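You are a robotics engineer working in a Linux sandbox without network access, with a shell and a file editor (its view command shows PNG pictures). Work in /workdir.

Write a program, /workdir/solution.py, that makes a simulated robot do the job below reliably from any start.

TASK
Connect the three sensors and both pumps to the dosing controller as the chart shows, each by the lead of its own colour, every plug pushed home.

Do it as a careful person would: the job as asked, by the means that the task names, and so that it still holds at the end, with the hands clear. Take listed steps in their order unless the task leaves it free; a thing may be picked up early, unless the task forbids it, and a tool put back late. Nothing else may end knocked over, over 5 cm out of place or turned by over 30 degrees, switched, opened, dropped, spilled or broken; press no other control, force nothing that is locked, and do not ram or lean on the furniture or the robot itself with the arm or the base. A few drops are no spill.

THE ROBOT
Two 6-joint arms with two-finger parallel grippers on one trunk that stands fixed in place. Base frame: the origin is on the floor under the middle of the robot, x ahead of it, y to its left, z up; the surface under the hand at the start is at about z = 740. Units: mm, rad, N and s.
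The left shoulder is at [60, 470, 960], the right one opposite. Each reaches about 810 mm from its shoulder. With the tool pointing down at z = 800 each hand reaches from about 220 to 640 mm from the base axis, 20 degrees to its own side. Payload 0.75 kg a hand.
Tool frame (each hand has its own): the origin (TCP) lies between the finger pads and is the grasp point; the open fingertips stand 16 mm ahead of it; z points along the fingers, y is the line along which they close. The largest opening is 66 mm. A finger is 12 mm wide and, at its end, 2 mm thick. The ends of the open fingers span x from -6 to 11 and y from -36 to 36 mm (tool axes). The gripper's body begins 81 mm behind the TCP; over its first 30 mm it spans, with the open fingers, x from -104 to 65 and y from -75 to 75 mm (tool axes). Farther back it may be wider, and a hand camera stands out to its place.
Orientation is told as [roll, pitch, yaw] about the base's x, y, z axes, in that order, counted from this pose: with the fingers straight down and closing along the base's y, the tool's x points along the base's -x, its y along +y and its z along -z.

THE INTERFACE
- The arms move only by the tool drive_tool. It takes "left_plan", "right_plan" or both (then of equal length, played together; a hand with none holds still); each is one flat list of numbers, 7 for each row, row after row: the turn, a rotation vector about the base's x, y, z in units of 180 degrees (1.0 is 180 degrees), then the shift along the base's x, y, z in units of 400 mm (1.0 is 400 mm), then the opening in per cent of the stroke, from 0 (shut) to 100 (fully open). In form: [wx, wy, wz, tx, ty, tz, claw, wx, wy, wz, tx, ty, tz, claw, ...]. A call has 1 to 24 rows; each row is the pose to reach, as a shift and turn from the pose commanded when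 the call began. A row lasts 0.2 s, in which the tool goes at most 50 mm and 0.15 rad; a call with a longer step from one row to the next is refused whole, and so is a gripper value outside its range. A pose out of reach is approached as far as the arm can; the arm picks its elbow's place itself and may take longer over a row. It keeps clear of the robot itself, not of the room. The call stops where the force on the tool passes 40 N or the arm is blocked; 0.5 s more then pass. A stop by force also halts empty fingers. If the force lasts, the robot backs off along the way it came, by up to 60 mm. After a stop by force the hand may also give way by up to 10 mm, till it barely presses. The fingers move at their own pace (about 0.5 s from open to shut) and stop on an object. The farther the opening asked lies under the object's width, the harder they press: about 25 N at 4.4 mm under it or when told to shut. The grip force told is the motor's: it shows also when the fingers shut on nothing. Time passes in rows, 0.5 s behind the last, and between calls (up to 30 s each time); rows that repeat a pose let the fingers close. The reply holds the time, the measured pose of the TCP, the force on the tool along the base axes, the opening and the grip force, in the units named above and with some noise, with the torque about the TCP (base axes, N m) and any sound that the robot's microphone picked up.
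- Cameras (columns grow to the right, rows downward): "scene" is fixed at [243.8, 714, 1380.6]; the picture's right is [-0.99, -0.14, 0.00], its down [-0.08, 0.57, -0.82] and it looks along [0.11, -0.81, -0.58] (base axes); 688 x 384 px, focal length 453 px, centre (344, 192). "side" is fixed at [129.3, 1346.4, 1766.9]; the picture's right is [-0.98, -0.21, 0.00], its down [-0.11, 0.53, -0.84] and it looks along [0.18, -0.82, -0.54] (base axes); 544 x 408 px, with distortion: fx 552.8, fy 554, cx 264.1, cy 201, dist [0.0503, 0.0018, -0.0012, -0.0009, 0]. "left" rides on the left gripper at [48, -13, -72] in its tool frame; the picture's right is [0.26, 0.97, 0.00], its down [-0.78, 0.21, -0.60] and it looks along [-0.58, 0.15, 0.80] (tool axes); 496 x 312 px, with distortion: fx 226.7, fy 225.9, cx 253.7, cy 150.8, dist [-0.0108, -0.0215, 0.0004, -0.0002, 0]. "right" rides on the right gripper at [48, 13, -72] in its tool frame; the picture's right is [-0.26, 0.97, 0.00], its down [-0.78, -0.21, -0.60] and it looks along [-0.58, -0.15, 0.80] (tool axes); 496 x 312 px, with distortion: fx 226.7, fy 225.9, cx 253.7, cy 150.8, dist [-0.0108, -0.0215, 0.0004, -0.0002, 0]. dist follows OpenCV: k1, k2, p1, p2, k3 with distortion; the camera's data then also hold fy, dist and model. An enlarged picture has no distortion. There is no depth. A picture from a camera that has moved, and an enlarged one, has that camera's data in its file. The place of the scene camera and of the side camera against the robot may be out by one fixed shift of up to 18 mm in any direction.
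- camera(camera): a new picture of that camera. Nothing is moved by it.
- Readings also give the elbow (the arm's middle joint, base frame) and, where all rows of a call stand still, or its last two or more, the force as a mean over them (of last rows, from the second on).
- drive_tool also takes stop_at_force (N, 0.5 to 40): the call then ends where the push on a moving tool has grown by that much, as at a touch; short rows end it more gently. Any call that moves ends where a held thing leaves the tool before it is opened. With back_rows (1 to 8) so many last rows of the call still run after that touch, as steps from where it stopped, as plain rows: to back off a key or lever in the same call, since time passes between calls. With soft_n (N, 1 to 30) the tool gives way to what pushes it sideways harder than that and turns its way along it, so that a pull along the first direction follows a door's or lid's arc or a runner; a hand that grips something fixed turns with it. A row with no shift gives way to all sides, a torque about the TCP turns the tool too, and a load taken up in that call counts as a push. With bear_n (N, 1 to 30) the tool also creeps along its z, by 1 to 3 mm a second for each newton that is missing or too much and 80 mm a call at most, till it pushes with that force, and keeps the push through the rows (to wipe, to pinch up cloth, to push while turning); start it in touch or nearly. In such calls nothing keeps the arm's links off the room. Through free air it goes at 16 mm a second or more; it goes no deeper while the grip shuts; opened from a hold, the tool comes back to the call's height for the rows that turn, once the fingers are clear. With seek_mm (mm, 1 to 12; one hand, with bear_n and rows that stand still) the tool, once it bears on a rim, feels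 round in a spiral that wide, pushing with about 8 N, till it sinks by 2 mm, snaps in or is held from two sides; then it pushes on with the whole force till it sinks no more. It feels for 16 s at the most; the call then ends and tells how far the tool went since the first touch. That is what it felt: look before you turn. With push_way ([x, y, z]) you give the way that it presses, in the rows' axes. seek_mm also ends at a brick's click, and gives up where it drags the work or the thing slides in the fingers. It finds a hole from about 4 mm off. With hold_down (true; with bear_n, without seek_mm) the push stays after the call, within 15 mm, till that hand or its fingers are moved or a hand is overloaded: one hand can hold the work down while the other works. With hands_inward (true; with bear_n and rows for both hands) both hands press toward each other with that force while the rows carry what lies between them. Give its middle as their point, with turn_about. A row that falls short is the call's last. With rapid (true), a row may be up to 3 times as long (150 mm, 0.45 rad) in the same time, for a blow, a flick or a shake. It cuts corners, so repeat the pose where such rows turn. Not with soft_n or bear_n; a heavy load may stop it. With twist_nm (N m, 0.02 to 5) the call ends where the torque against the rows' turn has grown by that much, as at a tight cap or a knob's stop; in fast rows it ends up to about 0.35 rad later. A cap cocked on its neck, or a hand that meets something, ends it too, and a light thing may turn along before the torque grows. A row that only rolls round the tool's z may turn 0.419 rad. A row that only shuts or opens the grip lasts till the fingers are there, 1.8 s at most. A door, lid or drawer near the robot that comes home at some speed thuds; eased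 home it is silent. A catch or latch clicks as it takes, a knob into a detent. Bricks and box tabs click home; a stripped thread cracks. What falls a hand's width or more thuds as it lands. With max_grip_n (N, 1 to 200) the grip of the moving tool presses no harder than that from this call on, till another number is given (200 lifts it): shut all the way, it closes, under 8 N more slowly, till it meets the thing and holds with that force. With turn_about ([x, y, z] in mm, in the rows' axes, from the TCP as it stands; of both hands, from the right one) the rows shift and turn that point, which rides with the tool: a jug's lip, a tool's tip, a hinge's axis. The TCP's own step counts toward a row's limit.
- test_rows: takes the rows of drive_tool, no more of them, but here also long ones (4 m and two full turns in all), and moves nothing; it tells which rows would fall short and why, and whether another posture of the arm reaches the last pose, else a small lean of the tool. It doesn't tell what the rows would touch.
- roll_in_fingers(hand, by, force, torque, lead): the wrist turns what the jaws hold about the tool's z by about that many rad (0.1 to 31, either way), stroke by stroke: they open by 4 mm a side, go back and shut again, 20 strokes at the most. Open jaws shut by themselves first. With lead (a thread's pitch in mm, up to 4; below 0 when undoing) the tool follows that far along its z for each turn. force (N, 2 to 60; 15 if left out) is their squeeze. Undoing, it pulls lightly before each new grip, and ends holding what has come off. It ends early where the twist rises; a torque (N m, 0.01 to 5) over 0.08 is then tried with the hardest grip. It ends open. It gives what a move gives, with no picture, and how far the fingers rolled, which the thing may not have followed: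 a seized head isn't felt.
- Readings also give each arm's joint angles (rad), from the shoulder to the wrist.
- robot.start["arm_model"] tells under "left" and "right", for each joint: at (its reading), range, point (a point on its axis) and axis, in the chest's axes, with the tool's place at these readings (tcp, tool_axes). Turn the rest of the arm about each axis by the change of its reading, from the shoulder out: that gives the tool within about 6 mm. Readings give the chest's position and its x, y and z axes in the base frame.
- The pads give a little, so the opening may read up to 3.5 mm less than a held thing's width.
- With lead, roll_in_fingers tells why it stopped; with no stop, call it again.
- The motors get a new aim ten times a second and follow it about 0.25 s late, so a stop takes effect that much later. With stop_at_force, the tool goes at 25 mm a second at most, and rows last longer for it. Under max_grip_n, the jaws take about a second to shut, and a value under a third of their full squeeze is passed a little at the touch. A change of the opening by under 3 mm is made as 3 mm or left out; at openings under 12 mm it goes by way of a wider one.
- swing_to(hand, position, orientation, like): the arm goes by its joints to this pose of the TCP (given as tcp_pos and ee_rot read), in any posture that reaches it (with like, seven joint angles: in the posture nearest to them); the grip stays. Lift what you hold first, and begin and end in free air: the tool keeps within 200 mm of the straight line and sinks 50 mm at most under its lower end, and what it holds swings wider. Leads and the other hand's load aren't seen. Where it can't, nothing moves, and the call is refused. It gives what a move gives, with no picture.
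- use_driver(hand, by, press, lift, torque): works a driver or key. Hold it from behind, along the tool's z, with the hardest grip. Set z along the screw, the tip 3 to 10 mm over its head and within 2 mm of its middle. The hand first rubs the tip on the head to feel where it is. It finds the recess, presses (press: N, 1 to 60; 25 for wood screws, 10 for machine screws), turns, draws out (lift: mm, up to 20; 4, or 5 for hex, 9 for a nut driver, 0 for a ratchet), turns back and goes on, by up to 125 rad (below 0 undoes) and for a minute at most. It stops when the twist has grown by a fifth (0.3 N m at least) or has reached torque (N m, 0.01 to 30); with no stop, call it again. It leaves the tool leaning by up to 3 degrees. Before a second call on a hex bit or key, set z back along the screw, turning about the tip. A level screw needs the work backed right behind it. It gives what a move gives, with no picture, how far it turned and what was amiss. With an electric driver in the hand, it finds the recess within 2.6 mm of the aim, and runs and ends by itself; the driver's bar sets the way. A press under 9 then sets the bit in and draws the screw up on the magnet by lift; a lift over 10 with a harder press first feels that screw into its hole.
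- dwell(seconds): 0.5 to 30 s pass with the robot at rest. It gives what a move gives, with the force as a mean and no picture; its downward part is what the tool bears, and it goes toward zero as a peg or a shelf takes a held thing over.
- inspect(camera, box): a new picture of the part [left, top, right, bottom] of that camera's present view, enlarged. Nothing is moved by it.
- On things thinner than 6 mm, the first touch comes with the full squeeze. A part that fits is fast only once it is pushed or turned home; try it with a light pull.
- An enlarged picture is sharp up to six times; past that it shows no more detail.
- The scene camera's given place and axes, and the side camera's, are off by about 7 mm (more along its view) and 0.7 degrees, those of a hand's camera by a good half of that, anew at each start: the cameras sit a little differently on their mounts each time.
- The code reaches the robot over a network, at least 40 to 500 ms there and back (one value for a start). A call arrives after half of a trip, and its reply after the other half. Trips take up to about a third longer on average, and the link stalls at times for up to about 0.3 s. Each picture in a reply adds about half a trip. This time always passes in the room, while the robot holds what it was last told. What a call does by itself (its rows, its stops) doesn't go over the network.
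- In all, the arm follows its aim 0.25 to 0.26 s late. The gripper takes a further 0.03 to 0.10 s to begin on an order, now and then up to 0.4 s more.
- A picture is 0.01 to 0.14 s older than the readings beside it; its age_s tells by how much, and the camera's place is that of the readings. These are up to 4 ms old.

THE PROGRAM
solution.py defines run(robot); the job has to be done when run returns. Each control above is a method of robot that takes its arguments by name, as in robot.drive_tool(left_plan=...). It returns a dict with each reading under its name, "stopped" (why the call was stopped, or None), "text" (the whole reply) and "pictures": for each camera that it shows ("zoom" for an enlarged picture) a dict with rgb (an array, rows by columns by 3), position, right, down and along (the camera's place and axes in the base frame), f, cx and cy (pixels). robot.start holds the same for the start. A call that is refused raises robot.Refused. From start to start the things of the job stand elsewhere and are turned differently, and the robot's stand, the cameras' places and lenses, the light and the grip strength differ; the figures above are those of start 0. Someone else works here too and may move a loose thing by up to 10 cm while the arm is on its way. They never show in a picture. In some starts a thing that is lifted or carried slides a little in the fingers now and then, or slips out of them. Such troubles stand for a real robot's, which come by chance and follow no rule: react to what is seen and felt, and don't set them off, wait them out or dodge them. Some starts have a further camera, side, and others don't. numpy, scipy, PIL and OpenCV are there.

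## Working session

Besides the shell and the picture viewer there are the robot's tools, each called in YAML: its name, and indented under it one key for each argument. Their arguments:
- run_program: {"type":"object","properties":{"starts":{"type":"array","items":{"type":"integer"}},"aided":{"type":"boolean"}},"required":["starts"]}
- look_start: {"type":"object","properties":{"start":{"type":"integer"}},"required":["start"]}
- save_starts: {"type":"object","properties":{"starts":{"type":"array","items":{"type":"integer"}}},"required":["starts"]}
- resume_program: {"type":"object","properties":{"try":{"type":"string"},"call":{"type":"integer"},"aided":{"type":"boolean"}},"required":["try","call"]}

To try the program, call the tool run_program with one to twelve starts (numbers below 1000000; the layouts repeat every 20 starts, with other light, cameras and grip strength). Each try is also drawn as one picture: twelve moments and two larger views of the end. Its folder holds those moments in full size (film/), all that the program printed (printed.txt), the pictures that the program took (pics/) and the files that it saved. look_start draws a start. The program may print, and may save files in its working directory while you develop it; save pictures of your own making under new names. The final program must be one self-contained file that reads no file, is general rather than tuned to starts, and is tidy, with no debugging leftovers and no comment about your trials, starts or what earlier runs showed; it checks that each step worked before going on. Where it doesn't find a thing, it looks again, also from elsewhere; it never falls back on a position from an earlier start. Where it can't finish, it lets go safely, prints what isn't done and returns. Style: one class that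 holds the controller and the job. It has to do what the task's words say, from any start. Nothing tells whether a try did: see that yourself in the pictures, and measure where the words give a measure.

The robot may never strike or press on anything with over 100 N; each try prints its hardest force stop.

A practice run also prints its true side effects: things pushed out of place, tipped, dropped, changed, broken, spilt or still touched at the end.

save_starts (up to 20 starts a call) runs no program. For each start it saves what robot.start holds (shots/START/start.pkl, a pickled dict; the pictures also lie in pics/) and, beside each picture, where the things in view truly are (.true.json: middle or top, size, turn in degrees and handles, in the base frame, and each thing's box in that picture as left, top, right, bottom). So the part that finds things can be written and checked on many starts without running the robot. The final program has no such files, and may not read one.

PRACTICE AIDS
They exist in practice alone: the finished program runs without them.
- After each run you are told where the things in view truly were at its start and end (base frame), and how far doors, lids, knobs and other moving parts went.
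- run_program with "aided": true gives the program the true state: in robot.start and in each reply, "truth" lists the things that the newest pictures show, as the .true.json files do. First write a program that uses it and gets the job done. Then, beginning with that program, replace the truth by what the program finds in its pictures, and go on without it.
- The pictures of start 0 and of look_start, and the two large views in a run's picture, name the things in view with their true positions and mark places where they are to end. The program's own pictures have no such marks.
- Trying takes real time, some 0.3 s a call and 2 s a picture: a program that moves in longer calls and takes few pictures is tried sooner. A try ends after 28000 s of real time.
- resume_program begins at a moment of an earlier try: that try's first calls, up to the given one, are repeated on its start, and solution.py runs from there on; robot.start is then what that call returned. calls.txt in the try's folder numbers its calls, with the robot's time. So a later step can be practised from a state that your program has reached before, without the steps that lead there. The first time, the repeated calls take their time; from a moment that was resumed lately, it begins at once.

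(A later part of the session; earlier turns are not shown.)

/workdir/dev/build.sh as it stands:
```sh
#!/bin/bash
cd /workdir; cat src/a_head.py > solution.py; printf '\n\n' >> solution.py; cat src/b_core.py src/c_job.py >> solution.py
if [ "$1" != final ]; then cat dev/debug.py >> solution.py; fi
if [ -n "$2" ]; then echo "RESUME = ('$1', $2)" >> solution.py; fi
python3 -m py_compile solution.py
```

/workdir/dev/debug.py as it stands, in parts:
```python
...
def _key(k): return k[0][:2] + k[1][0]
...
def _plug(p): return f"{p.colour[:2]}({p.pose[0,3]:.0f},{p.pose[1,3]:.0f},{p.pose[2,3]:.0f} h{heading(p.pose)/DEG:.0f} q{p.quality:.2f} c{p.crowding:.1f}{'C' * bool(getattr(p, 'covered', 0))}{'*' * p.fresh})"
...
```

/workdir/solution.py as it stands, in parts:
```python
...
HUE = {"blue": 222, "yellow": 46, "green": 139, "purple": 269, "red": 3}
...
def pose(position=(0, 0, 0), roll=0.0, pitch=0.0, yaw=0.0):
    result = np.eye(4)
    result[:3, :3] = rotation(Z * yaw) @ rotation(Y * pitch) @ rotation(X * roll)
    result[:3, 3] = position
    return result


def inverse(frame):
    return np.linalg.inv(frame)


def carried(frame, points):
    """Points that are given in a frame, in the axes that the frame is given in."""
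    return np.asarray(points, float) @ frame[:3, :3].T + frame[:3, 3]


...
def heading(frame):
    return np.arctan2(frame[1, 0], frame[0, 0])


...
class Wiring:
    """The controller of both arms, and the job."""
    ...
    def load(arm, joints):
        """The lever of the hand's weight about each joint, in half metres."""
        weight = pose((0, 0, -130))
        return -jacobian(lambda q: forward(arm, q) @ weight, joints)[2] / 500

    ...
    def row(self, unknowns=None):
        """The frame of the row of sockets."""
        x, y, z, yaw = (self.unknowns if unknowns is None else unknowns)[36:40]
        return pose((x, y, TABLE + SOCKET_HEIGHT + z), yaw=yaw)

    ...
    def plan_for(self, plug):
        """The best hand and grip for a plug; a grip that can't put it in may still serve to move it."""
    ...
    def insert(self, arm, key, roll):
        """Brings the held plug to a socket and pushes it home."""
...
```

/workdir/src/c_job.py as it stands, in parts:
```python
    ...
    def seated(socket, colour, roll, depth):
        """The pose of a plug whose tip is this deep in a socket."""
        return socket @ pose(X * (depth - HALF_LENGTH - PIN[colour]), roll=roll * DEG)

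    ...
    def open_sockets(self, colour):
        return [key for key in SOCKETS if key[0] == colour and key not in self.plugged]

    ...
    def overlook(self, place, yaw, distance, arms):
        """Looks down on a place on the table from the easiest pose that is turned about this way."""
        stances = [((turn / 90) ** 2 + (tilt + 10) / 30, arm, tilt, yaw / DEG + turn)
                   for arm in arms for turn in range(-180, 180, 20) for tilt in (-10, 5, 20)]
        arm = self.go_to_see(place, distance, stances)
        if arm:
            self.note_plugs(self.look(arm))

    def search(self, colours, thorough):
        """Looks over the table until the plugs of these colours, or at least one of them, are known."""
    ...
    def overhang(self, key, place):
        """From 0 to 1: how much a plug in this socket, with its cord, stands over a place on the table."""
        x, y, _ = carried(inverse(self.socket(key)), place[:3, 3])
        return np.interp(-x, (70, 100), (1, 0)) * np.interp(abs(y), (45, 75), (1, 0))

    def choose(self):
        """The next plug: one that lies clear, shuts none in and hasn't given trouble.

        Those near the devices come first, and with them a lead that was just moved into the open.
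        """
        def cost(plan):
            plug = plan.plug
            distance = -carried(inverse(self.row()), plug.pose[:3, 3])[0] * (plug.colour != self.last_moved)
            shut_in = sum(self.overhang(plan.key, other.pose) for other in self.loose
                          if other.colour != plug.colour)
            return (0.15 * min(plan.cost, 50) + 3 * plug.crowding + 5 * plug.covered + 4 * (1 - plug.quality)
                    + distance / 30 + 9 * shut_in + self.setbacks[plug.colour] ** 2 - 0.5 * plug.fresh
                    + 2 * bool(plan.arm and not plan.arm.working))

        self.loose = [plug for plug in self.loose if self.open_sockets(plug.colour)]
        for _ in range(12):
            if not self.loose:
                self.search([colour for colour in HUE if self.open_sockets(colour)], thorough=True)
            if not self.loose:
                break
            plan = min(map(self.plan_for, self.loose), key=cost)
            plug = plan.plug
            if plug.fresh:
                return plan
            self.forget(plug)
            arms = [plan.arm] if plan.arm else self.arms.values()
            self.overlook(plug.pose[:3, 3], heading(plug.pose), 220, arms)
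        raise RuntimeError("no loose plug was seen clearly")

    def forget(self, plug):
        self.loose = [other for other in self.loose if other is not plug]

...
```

View /workdir/dev/m_a.png

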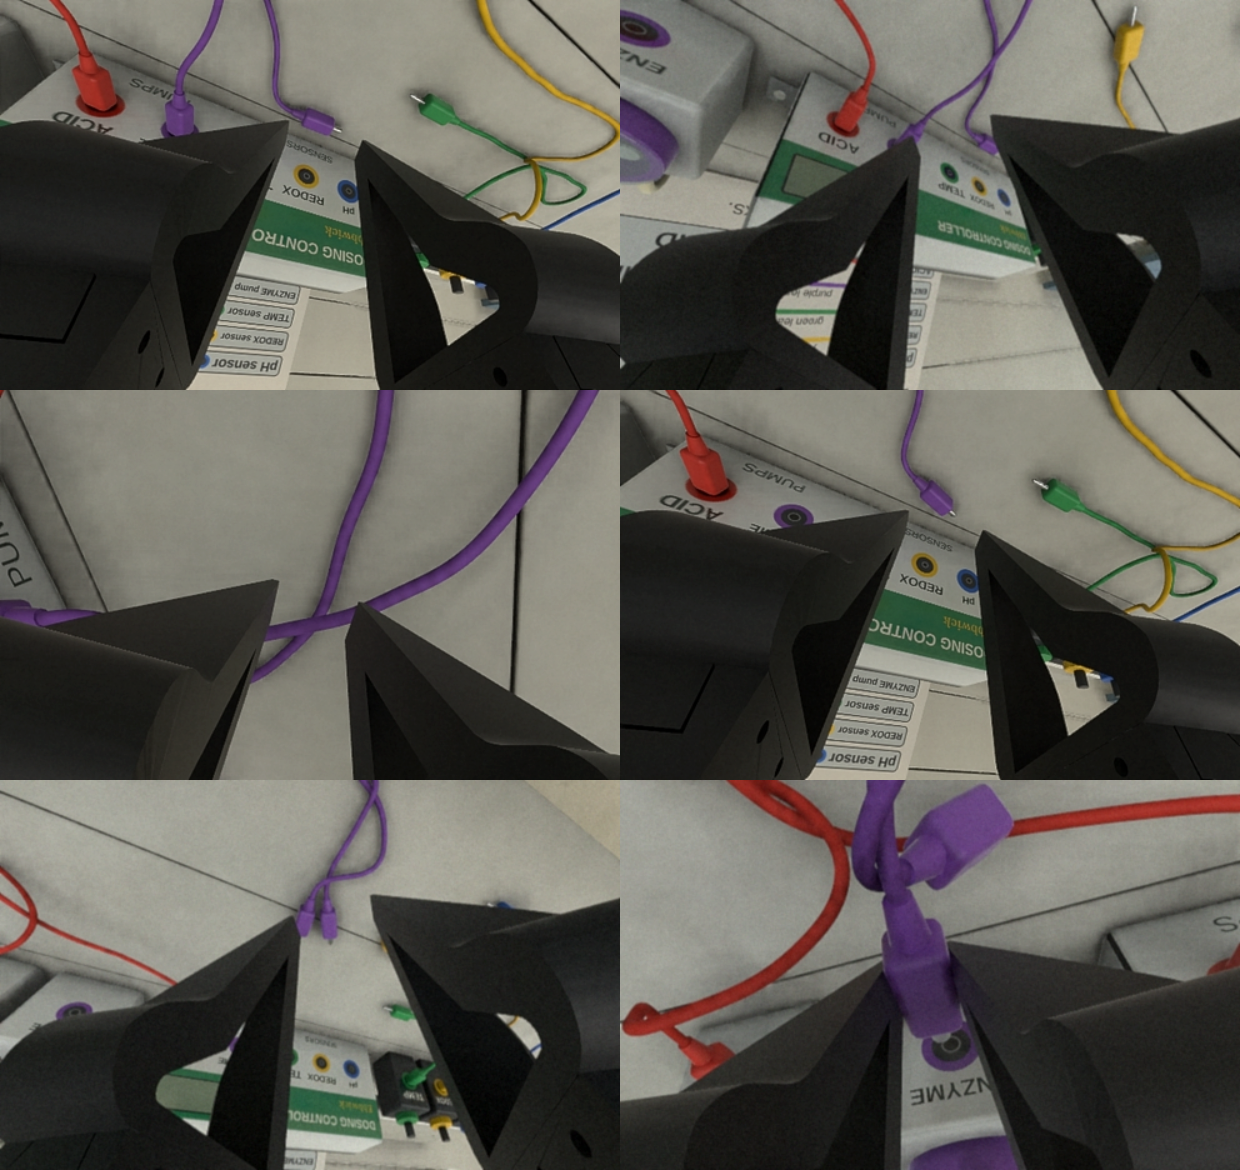

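View /workdir/dev/m.png

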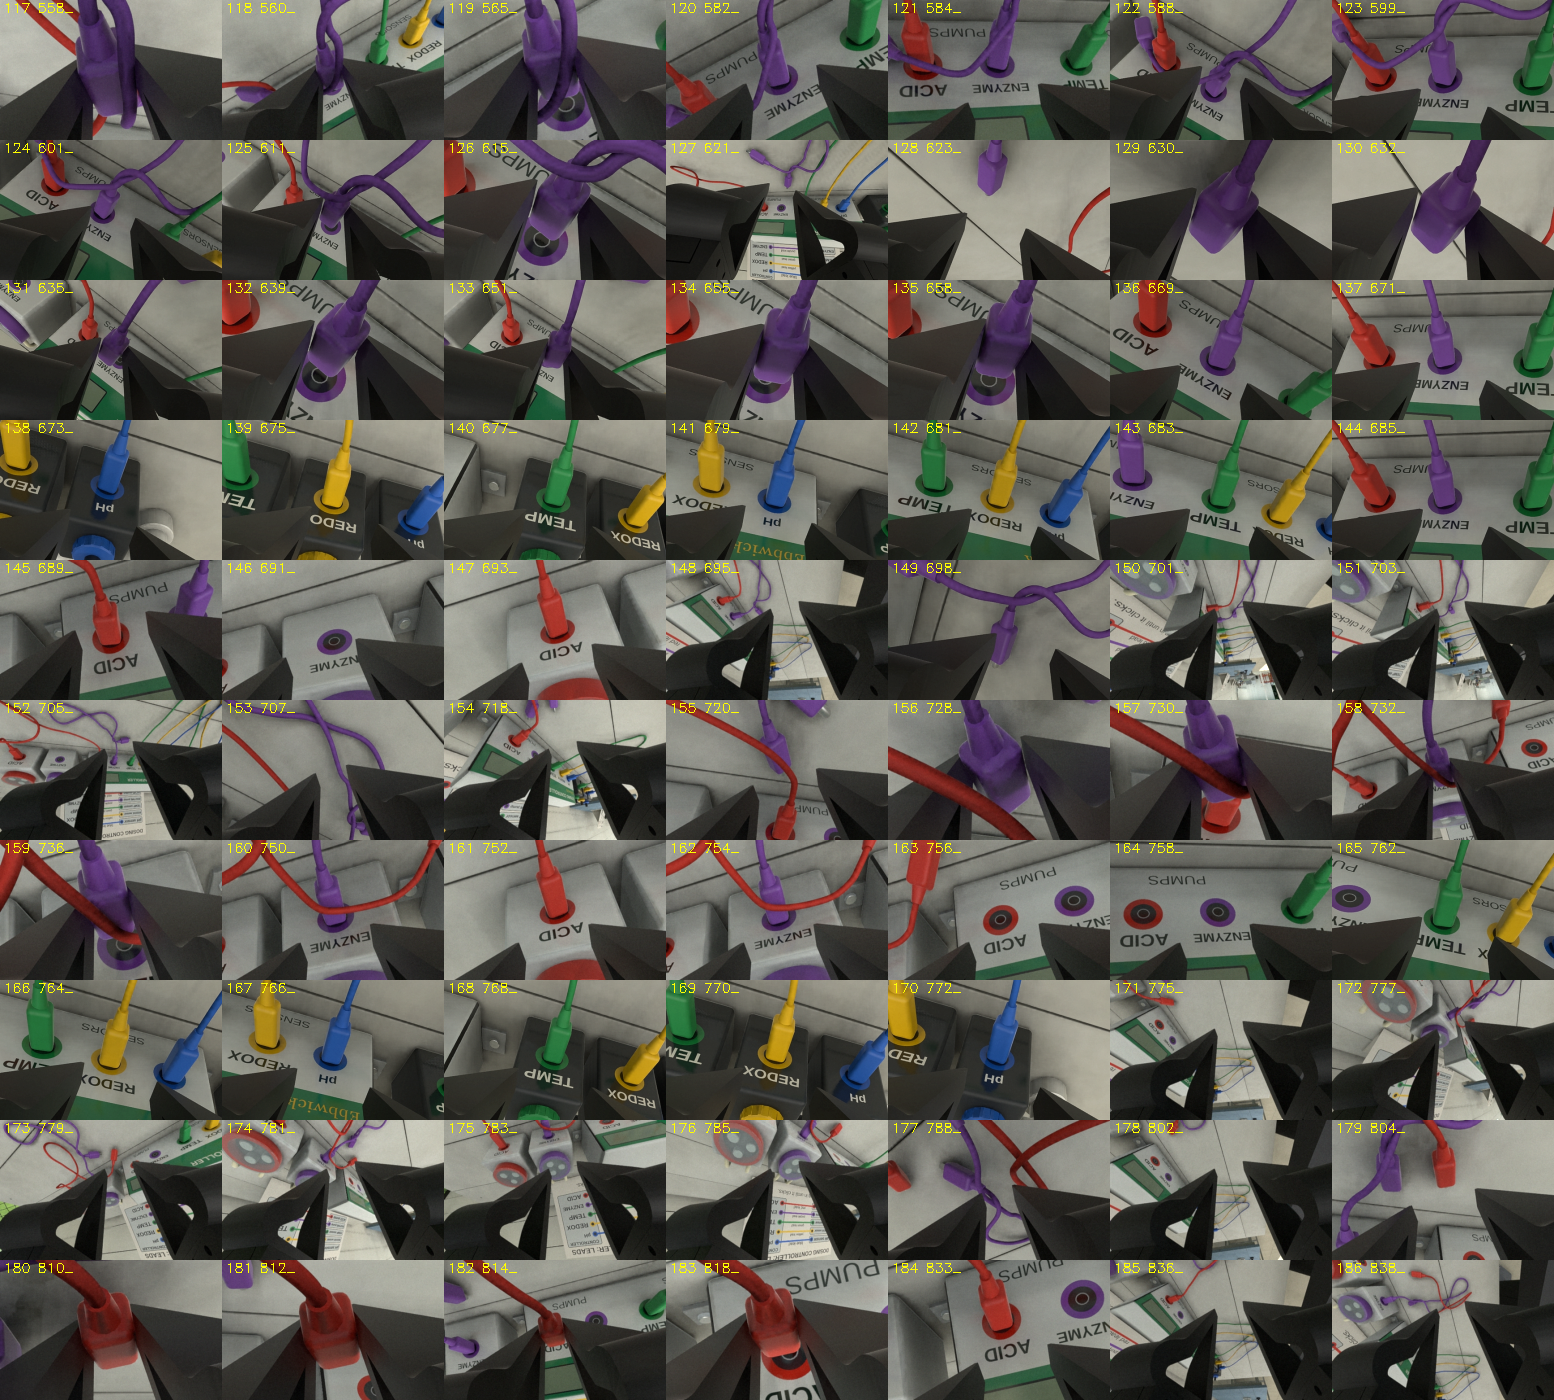

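```bash
cd /workdir && for d in runs/0[4-6][0-9]_*; do s=${d##*start}; if [ $((s%20)) = 19 ]; then echo "== $d: $(tail -1 $d/printed.txt)"; [ -f $d/dbg.txt ] && grep -E "^PLAN|TUG|LAY|^XX|  tug " $d/dbg.txt | sed -E 's/ t[0-9.]+//; s/lean.*cost/cost/' | head -14 | cut -c1-110; fi; done 2>&1 | tail -120
```

```text
PLAN c194 pud left pu(501,95,746 h91 q0.95 c0.0*) cost 21.7
 LAY c205 pud
PLAN c212 grc left gr(439,175,747 h-90 q1.00 c0.4*) cost 2.5
PLAN c250 yed left ye(391,76,746 h-120 q0.91 c0.0*) cost 0.8
 TUG c252 ye(391,76,747 h-120 q0.91 c0.7C*)
  tug left [411.3 110.7 755. ] to [441.3 170.7 755. ] length 40
PLAN c266 yed left ye(416,135,745 h-130 q0.99 c0.0*) cost 0.8
== runs/059_start7039: all ten plugs are home
PLAN c33 red right re(500,30,747 h97 q0.93 c0.0*) cost 9.9
PLAN c66 rec right re(461,26,747 h96 q0.97 c0.0*) cost 3.1
PLAN c103 grd left gr(479,174,747 h-90 q1.00 c0.0*) cost 4.5
PLAN c135 puc left pu(460,96,744 h93 q0.99 c0.0*) cost 7.6
PLAN c170 yed left ye(390,76,746 h-120 q0.99 c0.0*) cost 0.8
PLAN c200 bld left bl(322,168,745 h-91 q1.00 c0.0*) cost 1.0
PLAN c234 pud None pu(501,96,746 h93 q1.00 c0.0*) None
 TUG c234 pu(501,96,746 h93 q1.00 c0.0*)
  tug left [402.5  -0.9 757.4] to [282.5  -0.9 757.4] length 152
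PLAN c251 grc left gr(441,174,746 h-90 q0.93 c0.0*) cost 1.3
PLAN c289 pud right pu(436,72,745 h93 q1.00 c0.0*) cost 3.2
PLAN c321 yec left ye(370,87,747 h-100 q1.00 c0.0*) cost 0.9
PLAN c354 blc left bl(283,179,746 h-88 q1.00 c0.0*) cost 1.3
== runs/059_start7059: all ten plugs are home
PLAN c33 rec right re(465,25,747 h97 q0.99 c0.0*) cost 3.4
PLAN c63 red right re(504,30,748 h89 q0.99 c0.0*) cost 8.6
PLAN c96 grd left gr(481,175,746 h-89 q1.00 c0.0*) cost 4.7
PLAN c128 puc left pu(461,97,745 h93 q0.99 c0.0*) cost 7.7
PLAN c164 yed left ye(394,75,747 h-120 q1.00 c0.0*) cost 0.8
PLAN c195 bld left bl(325,168,746 h-90 q1.00 c0.0*) cost 1.0
PLAN c228 pud None pu(504,99,747 h94 q1.00 c0.0*) None
 TUG c228 pu(504,99,747 h94 q1.00 c0.0*)
  tug left [442.1  38.2 756.4] to [322.1  68.2 756.4] length 104
PLAN c245 grc left gr(443,177,746 h-90 q0.93 c0.0*) cost 1.3
PLAN c280 yec left ye(367,83,747 h-148 q0.97 c0.1*) cost 0.9
PLAN c317 pud right pu(416,97,746 h56 q0.84 c0.2C*) cost 1.7
 TUG c319 pu(414,96,747 h57 q0.84 c0.1C*)
  tug left [387.   68.8 755. ] to [327.    8.8 755. ] length 40
== runs/061_start8019: all ten plugs are home
PLAN c33 red right re(504,21,746 h96 q0.75 c0.0*) cost 9.5
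PLAN c63 rec right re(466,11,746 h92 q1.00 c0.0*) cost 2.9
PLAN c98 grd left gr(479,174,747 h-90 q1.00 c0.0*) cost 4.6
PLAN c131 puc left pu(460,97,744 h93 q0.99 c0.0*) cost 7.5
PLAN c163 yed left ye(391,75,747 h-120 q1.00 c0.0*) cost 0.8
PLAN c193 bld left bl(323,167,746 h-91 q1.00 c0.0*) cost 1.0
PLAN c224 pud None pu(502,98,747 h94 q1.00 c0.0*) None
 TUG c224 pu(502,98,747 h94 q1.00 c0.0*)
  tug left [441.5  36.4 756.4] to [321.5  66.4 756.4] length 104
PLAN c241 grc left gr(441,176,746 h-90 q0.93 c0.0*) cost 1.3
PLAN c279 yec left ye(362,86,747 h-77 q0.99 c0.0*) cost 1.1
PLAN c313 blc left bl(284,177,746 h-86 q1.00 c0.2*) cost 0.5
PLAN c348 pud right pu(415,95,746 h50 q0.70 c0.1C*) cost 2.7
 TUG c350 pu(414,95,747 h52 q0.70 c0.1C*)
== runs/061_start8039: all ten plugs are home
PLAN c33 red right re(497,31,747 h96 q0.89 c0.0*) cost 9.0
XX c42 pick: the fingers hold 0.0 mm, not a plug
PLAN c46 rec right re(445,20,746 h94 q0.99 c0.0*) cost 1.8
PLAN c80 grd left gr(477,175,747 h-90 q1.00 c0.0*) cost 5.1
PLAN c112 pud left pu(499,96,745 h90 q0.99 c0.0*) cost 21.4
 LAY c123 pud
PLAN c131 yed left ye(389,77,746 h-120 q1.00 c0.0*) cost 0.8
PLAN c164 pud right pu(456,95,745 h79 q1.00 c0.0*) cost 5.3
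PLAN c197 bld left bl(320,171,745 h-92 q1.00 c0.0*) cost 1.0
PLAN c229 yec left ye(356,103,746 h-116 q0.97 c0.0*) cost 0.9
PLAN c261 red None re(519,31,749 h82 q0.81 c0.0*) None
 TUG c261 re(519,31,749 h82 q0.81 c0.0*)
XX c270 tug: the cord can't be gripped
PLAN c273 blc left bl(282,180,745 h-87 q1.00 c0.0*) cost 1.4
== runs/062_start8039: all ten plugs are home
PLAN c3 red None re(519,31,749 h83 q0.78 c0.0*) None
 TUG c3 re(519,31,749 h83 q0.78 c0.0*)
  tug right [ 454.7 -202.   756.4] to [ 394.7 -202.   756.4] length 248
PLAN c29 red right re(514,12,747 h59 q0.95 c0.0*) cost 7.8
PLAN c59 grc left gr(437,175,747 h-90 q1.00 c0.0*) cost 1.2
PLAN c92 blc left bl(281,180,746 h-83 q1.00 c0.2*) cost 1.3
PLAN c128 puc right pu(351,11,746 h82 q0.97 c0.0*) cost 2.3
== runs/063_start8059: all ten plugs are home
PLAN c35 rec right re(460,26,747 h96 q1.00 c0.0*) cost 3.1
PLAN c65 red right re(500,31,747 h90 q0.99 c0.0*) cost 8.6
PLAN c97 grd left gr(478,176,747 h-90 q0.99 c0.0*) cost 4.8
PLAN c128 puc left pu(462,96,745 h94 q1.00 c0.0*) cost 7.9
PLAN c160 yed left ye(390,77,747 h-120 q1.00 c0.0*) cost 0.8
PLAN c190 bld left bl(322,170,746 h-90 q1.00 c0.0*) cost 1.0
PLAN c226 pud None pu(501,98,746 h94 q0.99 c0.0*) None
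 TUG c226 pu(501,98,746 h94 q0.99 c0.0*)
  tug left [393.6  17.2 756.4] to [273.6  17.2 756.4] length 152
PLAN c244 pud left pu(494,93,746 h69 q1.00 c0.0*) cost 13.9
 LAY c255 pud
PLAN c263 pud right pu(412,25,745 h28 q0.99 c0.1*) cost 1.1
PLAN c296 grc left gr(439,175,747 h-90 q1.00 c0.0*) cost 1.2
PLAN c331 yec left ye(369,88,747 h-91 q1.00 c0.0*) cost 0.9
== runs/063_start8079: all ten plugs are home
PLAN c33 red right re(501,29,746 h98 q1.00 c0.0*) cost 9.5
PLAN c66 rec right re(466,11,746 h92 q1.00 c0.0*) cost 3.1
PLAN c99 grd left gr(481,175,746 h-89 q1.00 c0.0*) cost 5.4
PLAN c132 yed left ye(393,76,747 h-120 q0.99 c0.0*) cost 0.8
PLAN c164 puc left pu(462,95,746 h92 q0.99 c0.0*) cost 7.5
PLAN c196 bld left bl(324,170,746 h-91 q1.00 c0.0*) cost 1.0
PLAN c228 pud None pu(503,97,745 h93 q1.00 c0.0*) None
 TUG c228 pu(503,97,745 h93 q1.00 c0.0*)
  tug left [426.2  26.3 756.4] to [306.2  26.3 756.4] length 120
PLAN c243 pud right pu(490,9,746 h24 q1.00 c0.0*) cost 3.3
PLAN c276 grc left gr(441,175,746 h-90 q1.00 c0.0*) cost 1.2
PLAN c314 yec left ye(370,92,748 h-93 q0.99 c0.0*) cost 0.9
PLAN c345 blc left bl(285,180,746 h-86 q1.00 c0.2*) cost 0.6
PLAN c400 puc right pu(411,67,745 h106 q1.00 c0.0*) cost 4.0
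== runs/063_start8099: all ten plugs are home
PLAN c33 red right re(497,29,748 h97 q0.95 c0.0*) cost 9.4
PLAN c69 rec right re(457,25,747 h97 q0.99 c0.0*) cost 3.1
PLAN c100 grd left gr(479,175,746 h-90 q1.00 c0.0*) cost 5.0
PLAN c131 puc left pu(461,94,744 h93 q1.00 c0.0*) cost 7.0
PLAN c164 yed left ye(391,76,747 h-120 q0.99 c0.0*) cost 0.8
PLAN c198 bld left bl(322,169,746 h-91 q1.00 c0.0*) cost 1.0
PLAN c231 pud None pu(501,97,745 h93 q1.00 c0.0*) None
 TUG c231 pu(501,97,745 h93 q1.00 c0.0*)
  tug left [422.4  26.1 756.4] to [302.4  56.1 756.4] length 120
PLAN c248 grc left gr(440,175,745 h-90 q0.92 c0.0*) cost 1.2
PLAN c285 pud right pu(422,75,745 h53 q0.99 c0.0*) cost 2.3
PLAN c318 blc left bl(281,180,746 h-85 q0.96 c0.0*) cost 1.2
PLAN c354 yec left ye(319,70,746 h-103 q1.00 c0.0*) cost 0.9
PLAN c405 puc right pu(432,12,746 h44 q0.99 c0.0*) cost 2.3
== runs/065_start9019: not done: the purple lead is not home in the controller
```

```bash
cd /workdir && python3 - <<'E'
import glob,re,os,collections
rows=[]
for d in sorted(glob.glob('runs/0[4-6][0-9]_*')):
    f=d+'/dbg.txt'
    if not os.path.exists(f): continue
    if int(d[5:8])<48: continue
    L=open(f).read().split('\n'); seated=collections.Counter(); last=None; tugs=[]; outs=[]
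    for i,l in enumerate(L):
        if l.startswith('PLAN'): last=l
        m=re.match(r' HOME v\d+ (\w\w)(\w) (\S+)',l)
        if m:
            if m[3]=='inf': outs.append(m[1]+m[2]); seated[m[1]+m[2]]=0
            else: seated[m[1]+m[2]]=1
        if l.startswith(' TUG'):
            c=l.split()[2][:2]; tugs.append(f"{c}{'S' if seated[c+'c']+seated[c+'d'] else 'L'}{'n' if ' None ' in last else ''}")
    if tugs: print(d[5:], int(d.split('start')[1])%20, ' '.join(tugs), '| out:', ' '.join(outs), '|', open(d+'/printed.txt').read().strip().split('\n')[-1][:12])
E
```

```text
048_start136 16 yeL | out:  | ['bl(203,142
049_start147 7 blL | out:  | ['bl(317,220
050_start179 19 blL | out:  | ['bl(316,245
054_start6006 6 puL | out:  | all ten plug
054_start6013 13 blSn | out:  | all ten plug
054_start6019 19 puSn puSn puSn puSn puSn puSn puSn puSn puSn puSn puSn puSn puSn puSn puSn puSn puSn puSn puSn puSn puSn puSn puSn | out:  | all ten plug
054_start6039 19 puSn puS puSn puSn puSn puSn | out: puc | all ten plug
054_start6059 19 yeS | out:  | all ten plug
054_start6079 19 puSn | out:  | all ten plug
055_start6019 19 puLn puLn | out: puc grc | all ten plug
056_start6026 6 puS | out:  | all ten plug
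056_start6033 13 blSn | out:  | all ten plug
056_start6099 19 puSn | out: puc | all ten plug
056_start6119 19 puSn | out:  | all ten plug
056_start6139 19 puSn | out: grc | all ten plug
056_start6179 19 yeL blS | out:  | all ten plug
058_start7004 4 reS yeL | out:  | all ten plug
058_start7012 12 grL blL | out:  | all ten plug
058_start7017 17 grL blL | out:  | all ten plug
058_start7019 19 reS yeL yeL | out:  | all ten plug
059_start7006 6 puL | out:  | all ten plug
059_start7007 7 blS | out:  | all ten plug
059_start7013 13 blSn | out:  | all ten plug
059_start7039 19 puSn | out:  | all ten plug
059_start7057 17 grS | out: blc | all ten plug
059_start7059 19 puSn puS | out:  | all ten plug
061_start8013 13 blSn | out:  | all ten plug
061_start8015 15 blS | out:  | all ten plug
061_start8017 17 grS | out:  | all ten plug
061_start8019 19 puSn puS | out:  | all ten plug
061_start8039 19 reSn reSn reSn | out:  | all ten plug
062_start8039 19 reLn | out:  | all ten plug
063_start8026 6 grSn | out:  | all ten plug
063_start8027 7 blS | out:  | all ten plug
063_start8033 13 blSn | out:  | all ten plug
063_start8059 19 puSn | out: puc | all ten plug
063_start8079 19 puSn | out: puc | all ten plug
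063_start8099 19 puSn | out: puc | all ten plug
```

```bash
cd /workdir && dev/build.sh dev && cp solution.py dev/sol_dev.py && cp dev/final_v10.py solution.py && cat > dev/replan.py <<'E'
import sys,os,pickle,zlib,glob,numpy as np
os.chdir('/tmp'); sys.path.insert(0,'/workdir/dev')
import importlib.util
spec=importlib.util.spec_from_file_location('solution','/workdir/dev/sol_dev.py'); S=importlib.util.module_from_spec(spec); sys.modules['solution']=S; spec.loader.exec_module(S)
class U(pickle.Unpickler):
    def find_class(s,m,n):
        return getattr(S,n) if hasattr(S,n) and not m.startswith(('numpy','collections','builtins','types')) else super().find_class(m,n)
import io
def states(run):
    st,start=U(open(glob.glob(f'/workdir/runs/{run}*/states.pkl')[0],'rb')).load()
    class R: pass
    r=R(); r.start=start; r._n=0; r.Refused=Exception
    for c in sorted(st):
        j=S.Wiring(r); vars(j).update(U(io.BytesIO(zlib.decompress(st[c]))).load()); yield c,j
if __name__=='__main__':
  for run in sys.argv[1:]:
    print('==',run)
    for c,j in states(run):
        if any(a.held is not None for a in j.arms.values()): continue
        near=[p for p in j.loose if -S.carried(S.inverse(j.row()),p.pose[:3,3])[0]<45]
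        for p in near:
            a=j.plan_for(p); keep=j.plugged; j.plugged={}; b=j.plan_for(p); j.plugged=keep
            print(c,[S._key(k) for k in keep],S._plug(p),'face %.0f'%-S.carried(S.inverse(j.row()),p.pose[:3,3])[0],'cost %.1f'%a.cost,a.arm and (a.arm.name,a.lean,a.tilt),'bare %.1f'%b.cost)
E
python3 dev/replan.py 063_start8059 063_start8079 063_start8099 061_start8039 059_start7059 2>&1 | cut -c1-170
```

```text
== 063_start8059
35 [] pu(491,88,747 h92 q0.56 c0.0C*) face 39 cost 10.9 ('right', -32, 32) bare 10.9
35 [] re(500,32,747 h96 q0.91 c0.0) face 30 cost 8.9 ('right', -32, 17) bare 8.9
63 ['rec'] pu(491,88,747 h92 q0.56 c0.0C) face 40 cost 10.9 ('right', -32, 32) bare 10.9
63 ['rec'] re(500,32,747 h96 q0.91 c0.0) face 31 cost 8.7 ('right', -32, 17) bare 8.7
94 ['rec', 'red'] pu(491,88,747 h92 q0.56 c0.0C) face 40 cost 10.9 ('right', -32, 32) bare 10.9
126 ['rec', 'red', 'grd'] pu(500,96,745 h94 q0.85 c0.0) face 32 cost 18.9 ('left', -24, -12) bare 18.9
157 ['rec', 'red', 'grd', 'puc'] pu(502,98,746 h93 q0.97 c0.0) face 30 cost inf None bare inf
188 ['rec', 'red', 'grd', 'puc', 'yed'] pu(502,98,746 h93 q0.97 c0.0) face 30 cost inf None bare inf
224 ['rec', 'red', 'grd', 'puc', 'yed', 'bld'] pu(502,98,746 h93 q0.97 c0.0) face 29 cost inf None bare inf
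242 ['rec', 'red', 'grd', 'puc', 'yed', 'bld'] pu(501,98,746 h94 q0.99 c0.0) face 30 cost inf None bare inf
== 063_start8079
33 [] pu(495,90,747 h92 q0.69 c0.0*) face 36 cost 11.0 ('right', -32, 32) bare 11.0
33 [] re(501,29,746 h98 q1.00 c0.0*) face 30 cost 9.5 ('right', -32, 17) bare 9.5
64 ['red'] pu(495,90,747 h92 q0.69 c0.0) face 36 cost 11.0 ('right', -32, 32) bare 11.0
96 ['red', 'rec'] pu(500,96,746 h93 q0.99 c0.0) face 31 cost inf None bare inf
130 ['red', 'rec', 'grd'] pu(502,94,746 h94 q0.88 c0.0) face 30 cost inf None bare inf
161 ['red', 'rec', 'grd', 'yed'] pu(503,98,746 h93 q0.56 c0.0) face 29 cost inf None bare inf
192 ['red', 'rec', 'grd', 'yed', 'puc'] pu(494,97,747 h-133 q0.52 c0.0) face 38 cost 17.2 ('left', 24, -12) bare 17.2
226 ['red', 'rec', 'grd', 'yed', 'puc', 'bld'] pu(502,95,745 h93 q0.88 c0.0) face 30 cost inf None bare inf
241 ['red', 'rec', 'grd', 'yed', 'puc', 'bld'] pu(503,98,745 h94 q1.00 c0.0) face 29 cost inf None bare inf
== 063_start8099
31 [] pu(493,88,747 h92 q0.53 c0.0C*) face 36 cost 11.2 ('right', -32, 32) bare 11.2
31 [] re(492,21,747 h97 q0.77 c0.0) face 36 cost 8.9 ('right', -32, 17) bare 8.9
67 ['red'] pu(493,88,747 h92 q0.53 c0.0C) face 37 cost 11.1 ('right', -32, 32) bare 11.1
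97 ['red', 'rec'] pu(499,99,746 h92 q0.97 c0.0) face 32 cost 22.0 ('left', -32, 22) bare 22.0
129 ['red', 'rec', 'grd'] pu(499,95,746 h93 q0.90 c0.0) face 31 cost inf None bare inf
161 ['red', 'rec', 'grd', 'puc'] pu(500,97,746 h93 q0.56 c0.0) face 30 cost 22.0 ('left', -32, 22) bare 22.0
194 ['red', 'rec', 'grd', 'puc', 'yed'] pu(500,97,747 h93 q0.51 c0.0) face 31 cost 21.9 ('left', -32, 22) bare 21.9
229 ['red', 'rec', 'grd', 'puc', 'yed', 'bld'] pu(501,96,745 h93 q1.00 c0.0) face 29 cost inf None bare inf
246 ['red', 'rec', 'grd', 'puc', 'yed', 'bld'] pu(501,97,745 h93 q1.00 c0.0) face 29 cost inf None bare inf
== 061_start8039
31 [] pu(494,92,747 h93 q0.59 c0.0C*) face 34 cost 12.2 ('right', -32, 32) bare 12.2
31 [] re(491,23,747 h122 q0.56 c0.0) face 36 cost 20.2 ('right', -32, 2) bare 20.2
44 [] pu(494,92,747 h93 q0.59 c0.0C) face 34 cost 12.2 ('right', -32, 32) bare 12.2
44 [] re(497,28,748 h97 q0.89 c0.0) face 30 cost 11.0 ('right', -32, 17) bare 11.0
77 ['rec'] pu(496,99,746 h89 q0.96 c0.0) face 32 cost 19.4 ('left', -24, 2) bare 19.4
77 ['rec'] re(519,33,747 h86 q0.68 c0.0) face 10 cost inf None bare inf
110 ['rec', 'grd'] pu(497,97,746 h90 q0.83 c0.0) face 32 cost 19.4 ('left', -24, 2) bare 19.4
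110 ['rec', 'grd'] re(520,32,747 h84 q0.84 c0.0) face 9 cost inf None bare inf
128 ['rec', 'grd'] re(520,31,749 h83 q0.76 c0.0) face 9 cost inf None bare inf
161 ['rec', 'grd', 'yed'] re(521,32,747 h83 q0.80 c0.0) face 8 cost inf None bare inf
194 ['rec', 'grd', 'yed', 'pud'] re(518,31,750 h86 q0.68 c0.0) face 12 cost inf None bare inf
227 ['rec', 'grd', 'yed', 'pud', 'bld'] re(520,33,748 h82 q0.75 c0.0) face 10 cost inf None bare inf
259 ['rec', 'grd', 'yed', 'pud', 'bld', 'yec'] re(519,33,748 h81 q0.76 c0.0) face 10 cost inf None bare inf
270 ['rec', 'grd', 'yed', 'pud', 'bld', 'yec'] re(518,30,749 h84 q0.88 c0.0) face 11 cost inf None bare inf
305 ['rec', 'grd', 'yed', 'pud', 'bld', 'yec', 'blc'] re(518,30,749 h84 q0.88 c0.0) face 11 cost inf None bare inf
344 ['rec', 'grd', 'yed', 'pud', 'bld', 'yec', 'blc', 'grc'] re(517,30,747 h109 q0.61 c0.0) face 13 cost inf None bare inf
388 ['rec', 'grd', 'yed', 'pud', 'bld', 'yec', 'blc', 'grc', 'puc'] re(520,31,748 h85 q0.65 c0.0) face 10 cost inf None bare inf
408 ['rec', 'grd', 'yed', 'pud', 'bld', 'yec', 'blc', 'grc', 'puc'] re(519,30,748 h84 q0.79 c0.0) face 10 cost inf None bare inf
422 ['rec', 'grd', 'yed', 'pud', 'bld', 'yec', 'blc', 'grc', 'puc'] re(495,-25,748 h71 q0.99 c0.0) face 34 cost inf None bare 5.8
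== 059_start7059
31 [] pu(494,85,747 h92 q0.77 c0.0*) face 40 cost 10.1 ('right', -32, 27) bare 10.1
31 [] re(494,17,747 h99 q0.75 c0.0) face 40 cost 9.0 ('right', -32, 17) bare 9.0
61 ['rec'] re(505,29,748 h97 q0.99 c0.0) face 29 cost 10.0 ('right', -32, 17) bare 10.0
126 ['rec', 'red', 'grd'] pu(502,96,745 h95 q0.63 c0.0) face 31 cost 19.0 ('left', -24, -12) bare 19.0
161 ['rec', 'red', 'grd', 'puc'] pu(502,100,744 h94 q1.00 c0.0) face 31 cost inf None bare inf
193 ['rec', 'red', 'grd', 'puc', 'yed'] pu(504,96,747 h93 q0.45 c0.0) face 30 cost inf None bare inf
226 ['rec', 'red', 'grd', 'puc', 'yed', 'bld'] pu(504,94,747 h94 q0.60 c0.0) face 30 cost inf None bare inf
242 ['rec', 'red', 'grd', 'puc', 'yed', 'bld'] pu(505,98,746 h94 q0.99 c0.0) face 29 cost inf None bare inf
```

```bash
cd /workdir && rm -rf src_v10 && cp -r src src_v10 && python3 - <<'E'
p='src/c_job.py'; s=open(p).read()
old=s[s.index('    def choose(self):'):s.index('    def forget(self, plug):')]
new='''    def before_row(self, plug):
        """How far a plug lies in front of the devices."""
        return -carried(inverse(self.row()), plug.pose[:3, 3])[0]

    def must_wait(self, plan, plans):
        """Whether the lead's other plug lies hard by the devices: freeing it could pull a seated plug out."""
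        hemmed = [other for other in plans if other.plug.colour == plan.plug.colour
                  and other.cost > 12 and self.before_row(other.plug) < 45]
        return len(hemmed) == 1 and hemmed[0] is not plan and self.setbacks[plan.plug.colour] < 3

    def choose(self):
        """The next plug: one that lies clear, shuts none in and hasn't given trouble.

        Those near the devices come first, and with them a lead that was just moved into the open.
        """
        def cost(plan):
            plug = plan.plug
            distance = self.before_row(plug) * (plug.colour != self.last_moved)
            shut_in = sum(self.overhang(plan.key, other.pose) for other in self.loose
                          if other.colour != plug.colour)
            return (0.15 * min(plan.cost, 50) + 3 * plug.crowding + 5 * plug.covered + 4 * (1 - plug.quality)
                    + distance / 30 + 9 * shut_in + self.setbacks[plug.colour] ** 2 - 0.5 * plug.fresh
                    + 2 * bool(plan.arm and not plan.arm.working) + 20 * self.must_wait(plan, plans))

        self.loose = [plug for plug in self.loose if self.open_sockets(plug.colour)]
        for _ in range(12):
            if not self.loose:
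                self.search([colour for colour in HUE if self.open_sockets(colour)], thorough=True)
            if not self.loose:
                break
            plans = [self.plan_for(plug) for plug in self.loose]
            plan = min(plans, key=cost)
            plug = plan.plug
            if plug.fresh:
                return plan
            self.forget(plug)
            arms = [plan.arm] if plan.arm else self.arms.values()
            self.overlook(plug.pose[:3, 3], heading(plug.pose), 220, arms)
        raise RuntimeError("no loose plug was seen clearly")

'''
open(p,'w').write(s.replace(old,new))
E
awk 'length>112' src/*.py; dev/build.sh dev && cp solution.py dev/sol_dev.py && cat > dev/waits.py <<'E'
import sys,glob
sys.path.insert(0,'/workdir/dev')
from replan import *
from multiprocessing import Pool
def one(run):
    out=[]
    for c,j in states(run):
        if any(a.held is not None for a in j.arms.values()): continue
        if not any(j.before_row(p)<45 for p in j.loose): continue
        plans=[j.plan_for(p) for p in j.loose]
        out+=[f"c{c}:{S._plug(p.plug)}" for p in plans if j.must_wait(p,plans)]
    return run,out
runs=[d.split('/')[-1] for d in sorted(glob.glob('/workdir/runs/06[13]_*')+glob.glob('/workdir/runs/059_*'))]
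with Pool(4) as P:
    for run,out in P.imap(one,runs):
        if out: print(run,int(run.split('start')[1])%20,*out)
E
timeout 500 python3 dev/waits.py 2>&1 | cut -c1-260
```

```text
059_start7002 2 c33:re(457,-51,746 h114 q0.82 c0.0)
059_start7037 17 c33:gr(411,48,747 h-87 q1.00 c0.0*) c62:gr(411,48,747 h-87 q1.00 c0.0) c91:gr(401,47,747 h-89 q0.79 c0.0) c122:gr(402,51,747 h-101 q0.65 c0.0)
059_start7039 19 c31:re(453,13,746 h96 q0.95 c0.0) c64:pu(453,84,746 h92 q0.95 c0.0) c98:pu(453,84,746 h92 q0.95 c0.0) c133:pu(463,95,745 h92 q1.00 c0.0)
059_start7057 17 c33:gr(405,50,746 h-88 q1.00 c0.0*) c63:gr(405,50,746 h-88 q1.00 c0.0) c93:gr(405,50,746 h-88 q1.00 c0.0)
059_start7059 19 c126:pu(464,97,746 h93 q1.00 c0.0)
061_start8011 11 c31:re(399,-238,747 h108 q0.70 c0.0)
061_start8015 15 c192:gr(451,59,746 h-123 q1.00 c0.0)
061_start8017 17 c37:gr(410,48,747 h-87 q0.99 c0.0*) c71:gr(410,48,747 h-87 q0.99 c0.0) c101:gr(410,48,747 h-87 q0.99 c0.0)
061_start8018 18 c33:re(459,-224,746 h118 q0.76 c0.0)
061_start8019 19 c93:pu(453,84,746 h92 q0.99 c0.0) c129:pu(463,96,746 h93 q1.00 c0.0)
061_start8039 19 c31:pu(454,90,746 h91 q0.92 c0.0) c31:re(455,19,746 h96 q0.90 c0.0) c44:pu(456,98,746 h92 q0.99 c0.0) c77:pu(456,98,746 h92 q0.99 c0.0) c110:pu(457,94,745 h91 q0.88 c0.0)
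063_start8026 6 c61:gr(452,60,744 h-105 q0.87 c0.0)
063_start8037 17 c33:gr(407,47,747 h-87 q1.00 c0.0*) c65:gr(407,47,747 h-87 q1.00 c0.0) c95:gr(407,47,747 h-87 q1.00 c0.0)
063_start8038 18 c33:re(457,-222,746 h117 q0.83 c0.0)
063_start8057 17 c33:gr(411,47,747 h-87 q1.00 c0.0*) c62:gr(411,47,747 h-87 q1.00 c0.0) c91:gr(411,47,747 h-87 q1.00 c0.0)
063_start8059 19 c126:pu(459,94,745 h94 q0.85 c0.0)
063_start8077 17 c33:gr(412,47,747 h-87 q1.00 c0.0*) c33:re(406,-75,746 h122 q0.88 c0.0) c67:gr(412,47,747 h-87 q1.00 c0.0) c97:gr(412,47,747 h-87 q1.00 c0.0)
063_start8079 19 c96:pu(461,95,746 h90 q0.81 c0.0) c130:pu(461,93,745 h94 q0.90 c0.0) c161:pu(463,94,744 h93 q1.00 c0.0)
063_start8099 19 c97:pu(459,98,746 h89 q0.87 c0.0) c129:pu(459,93,745 h93 q0.88 c0.0)
```

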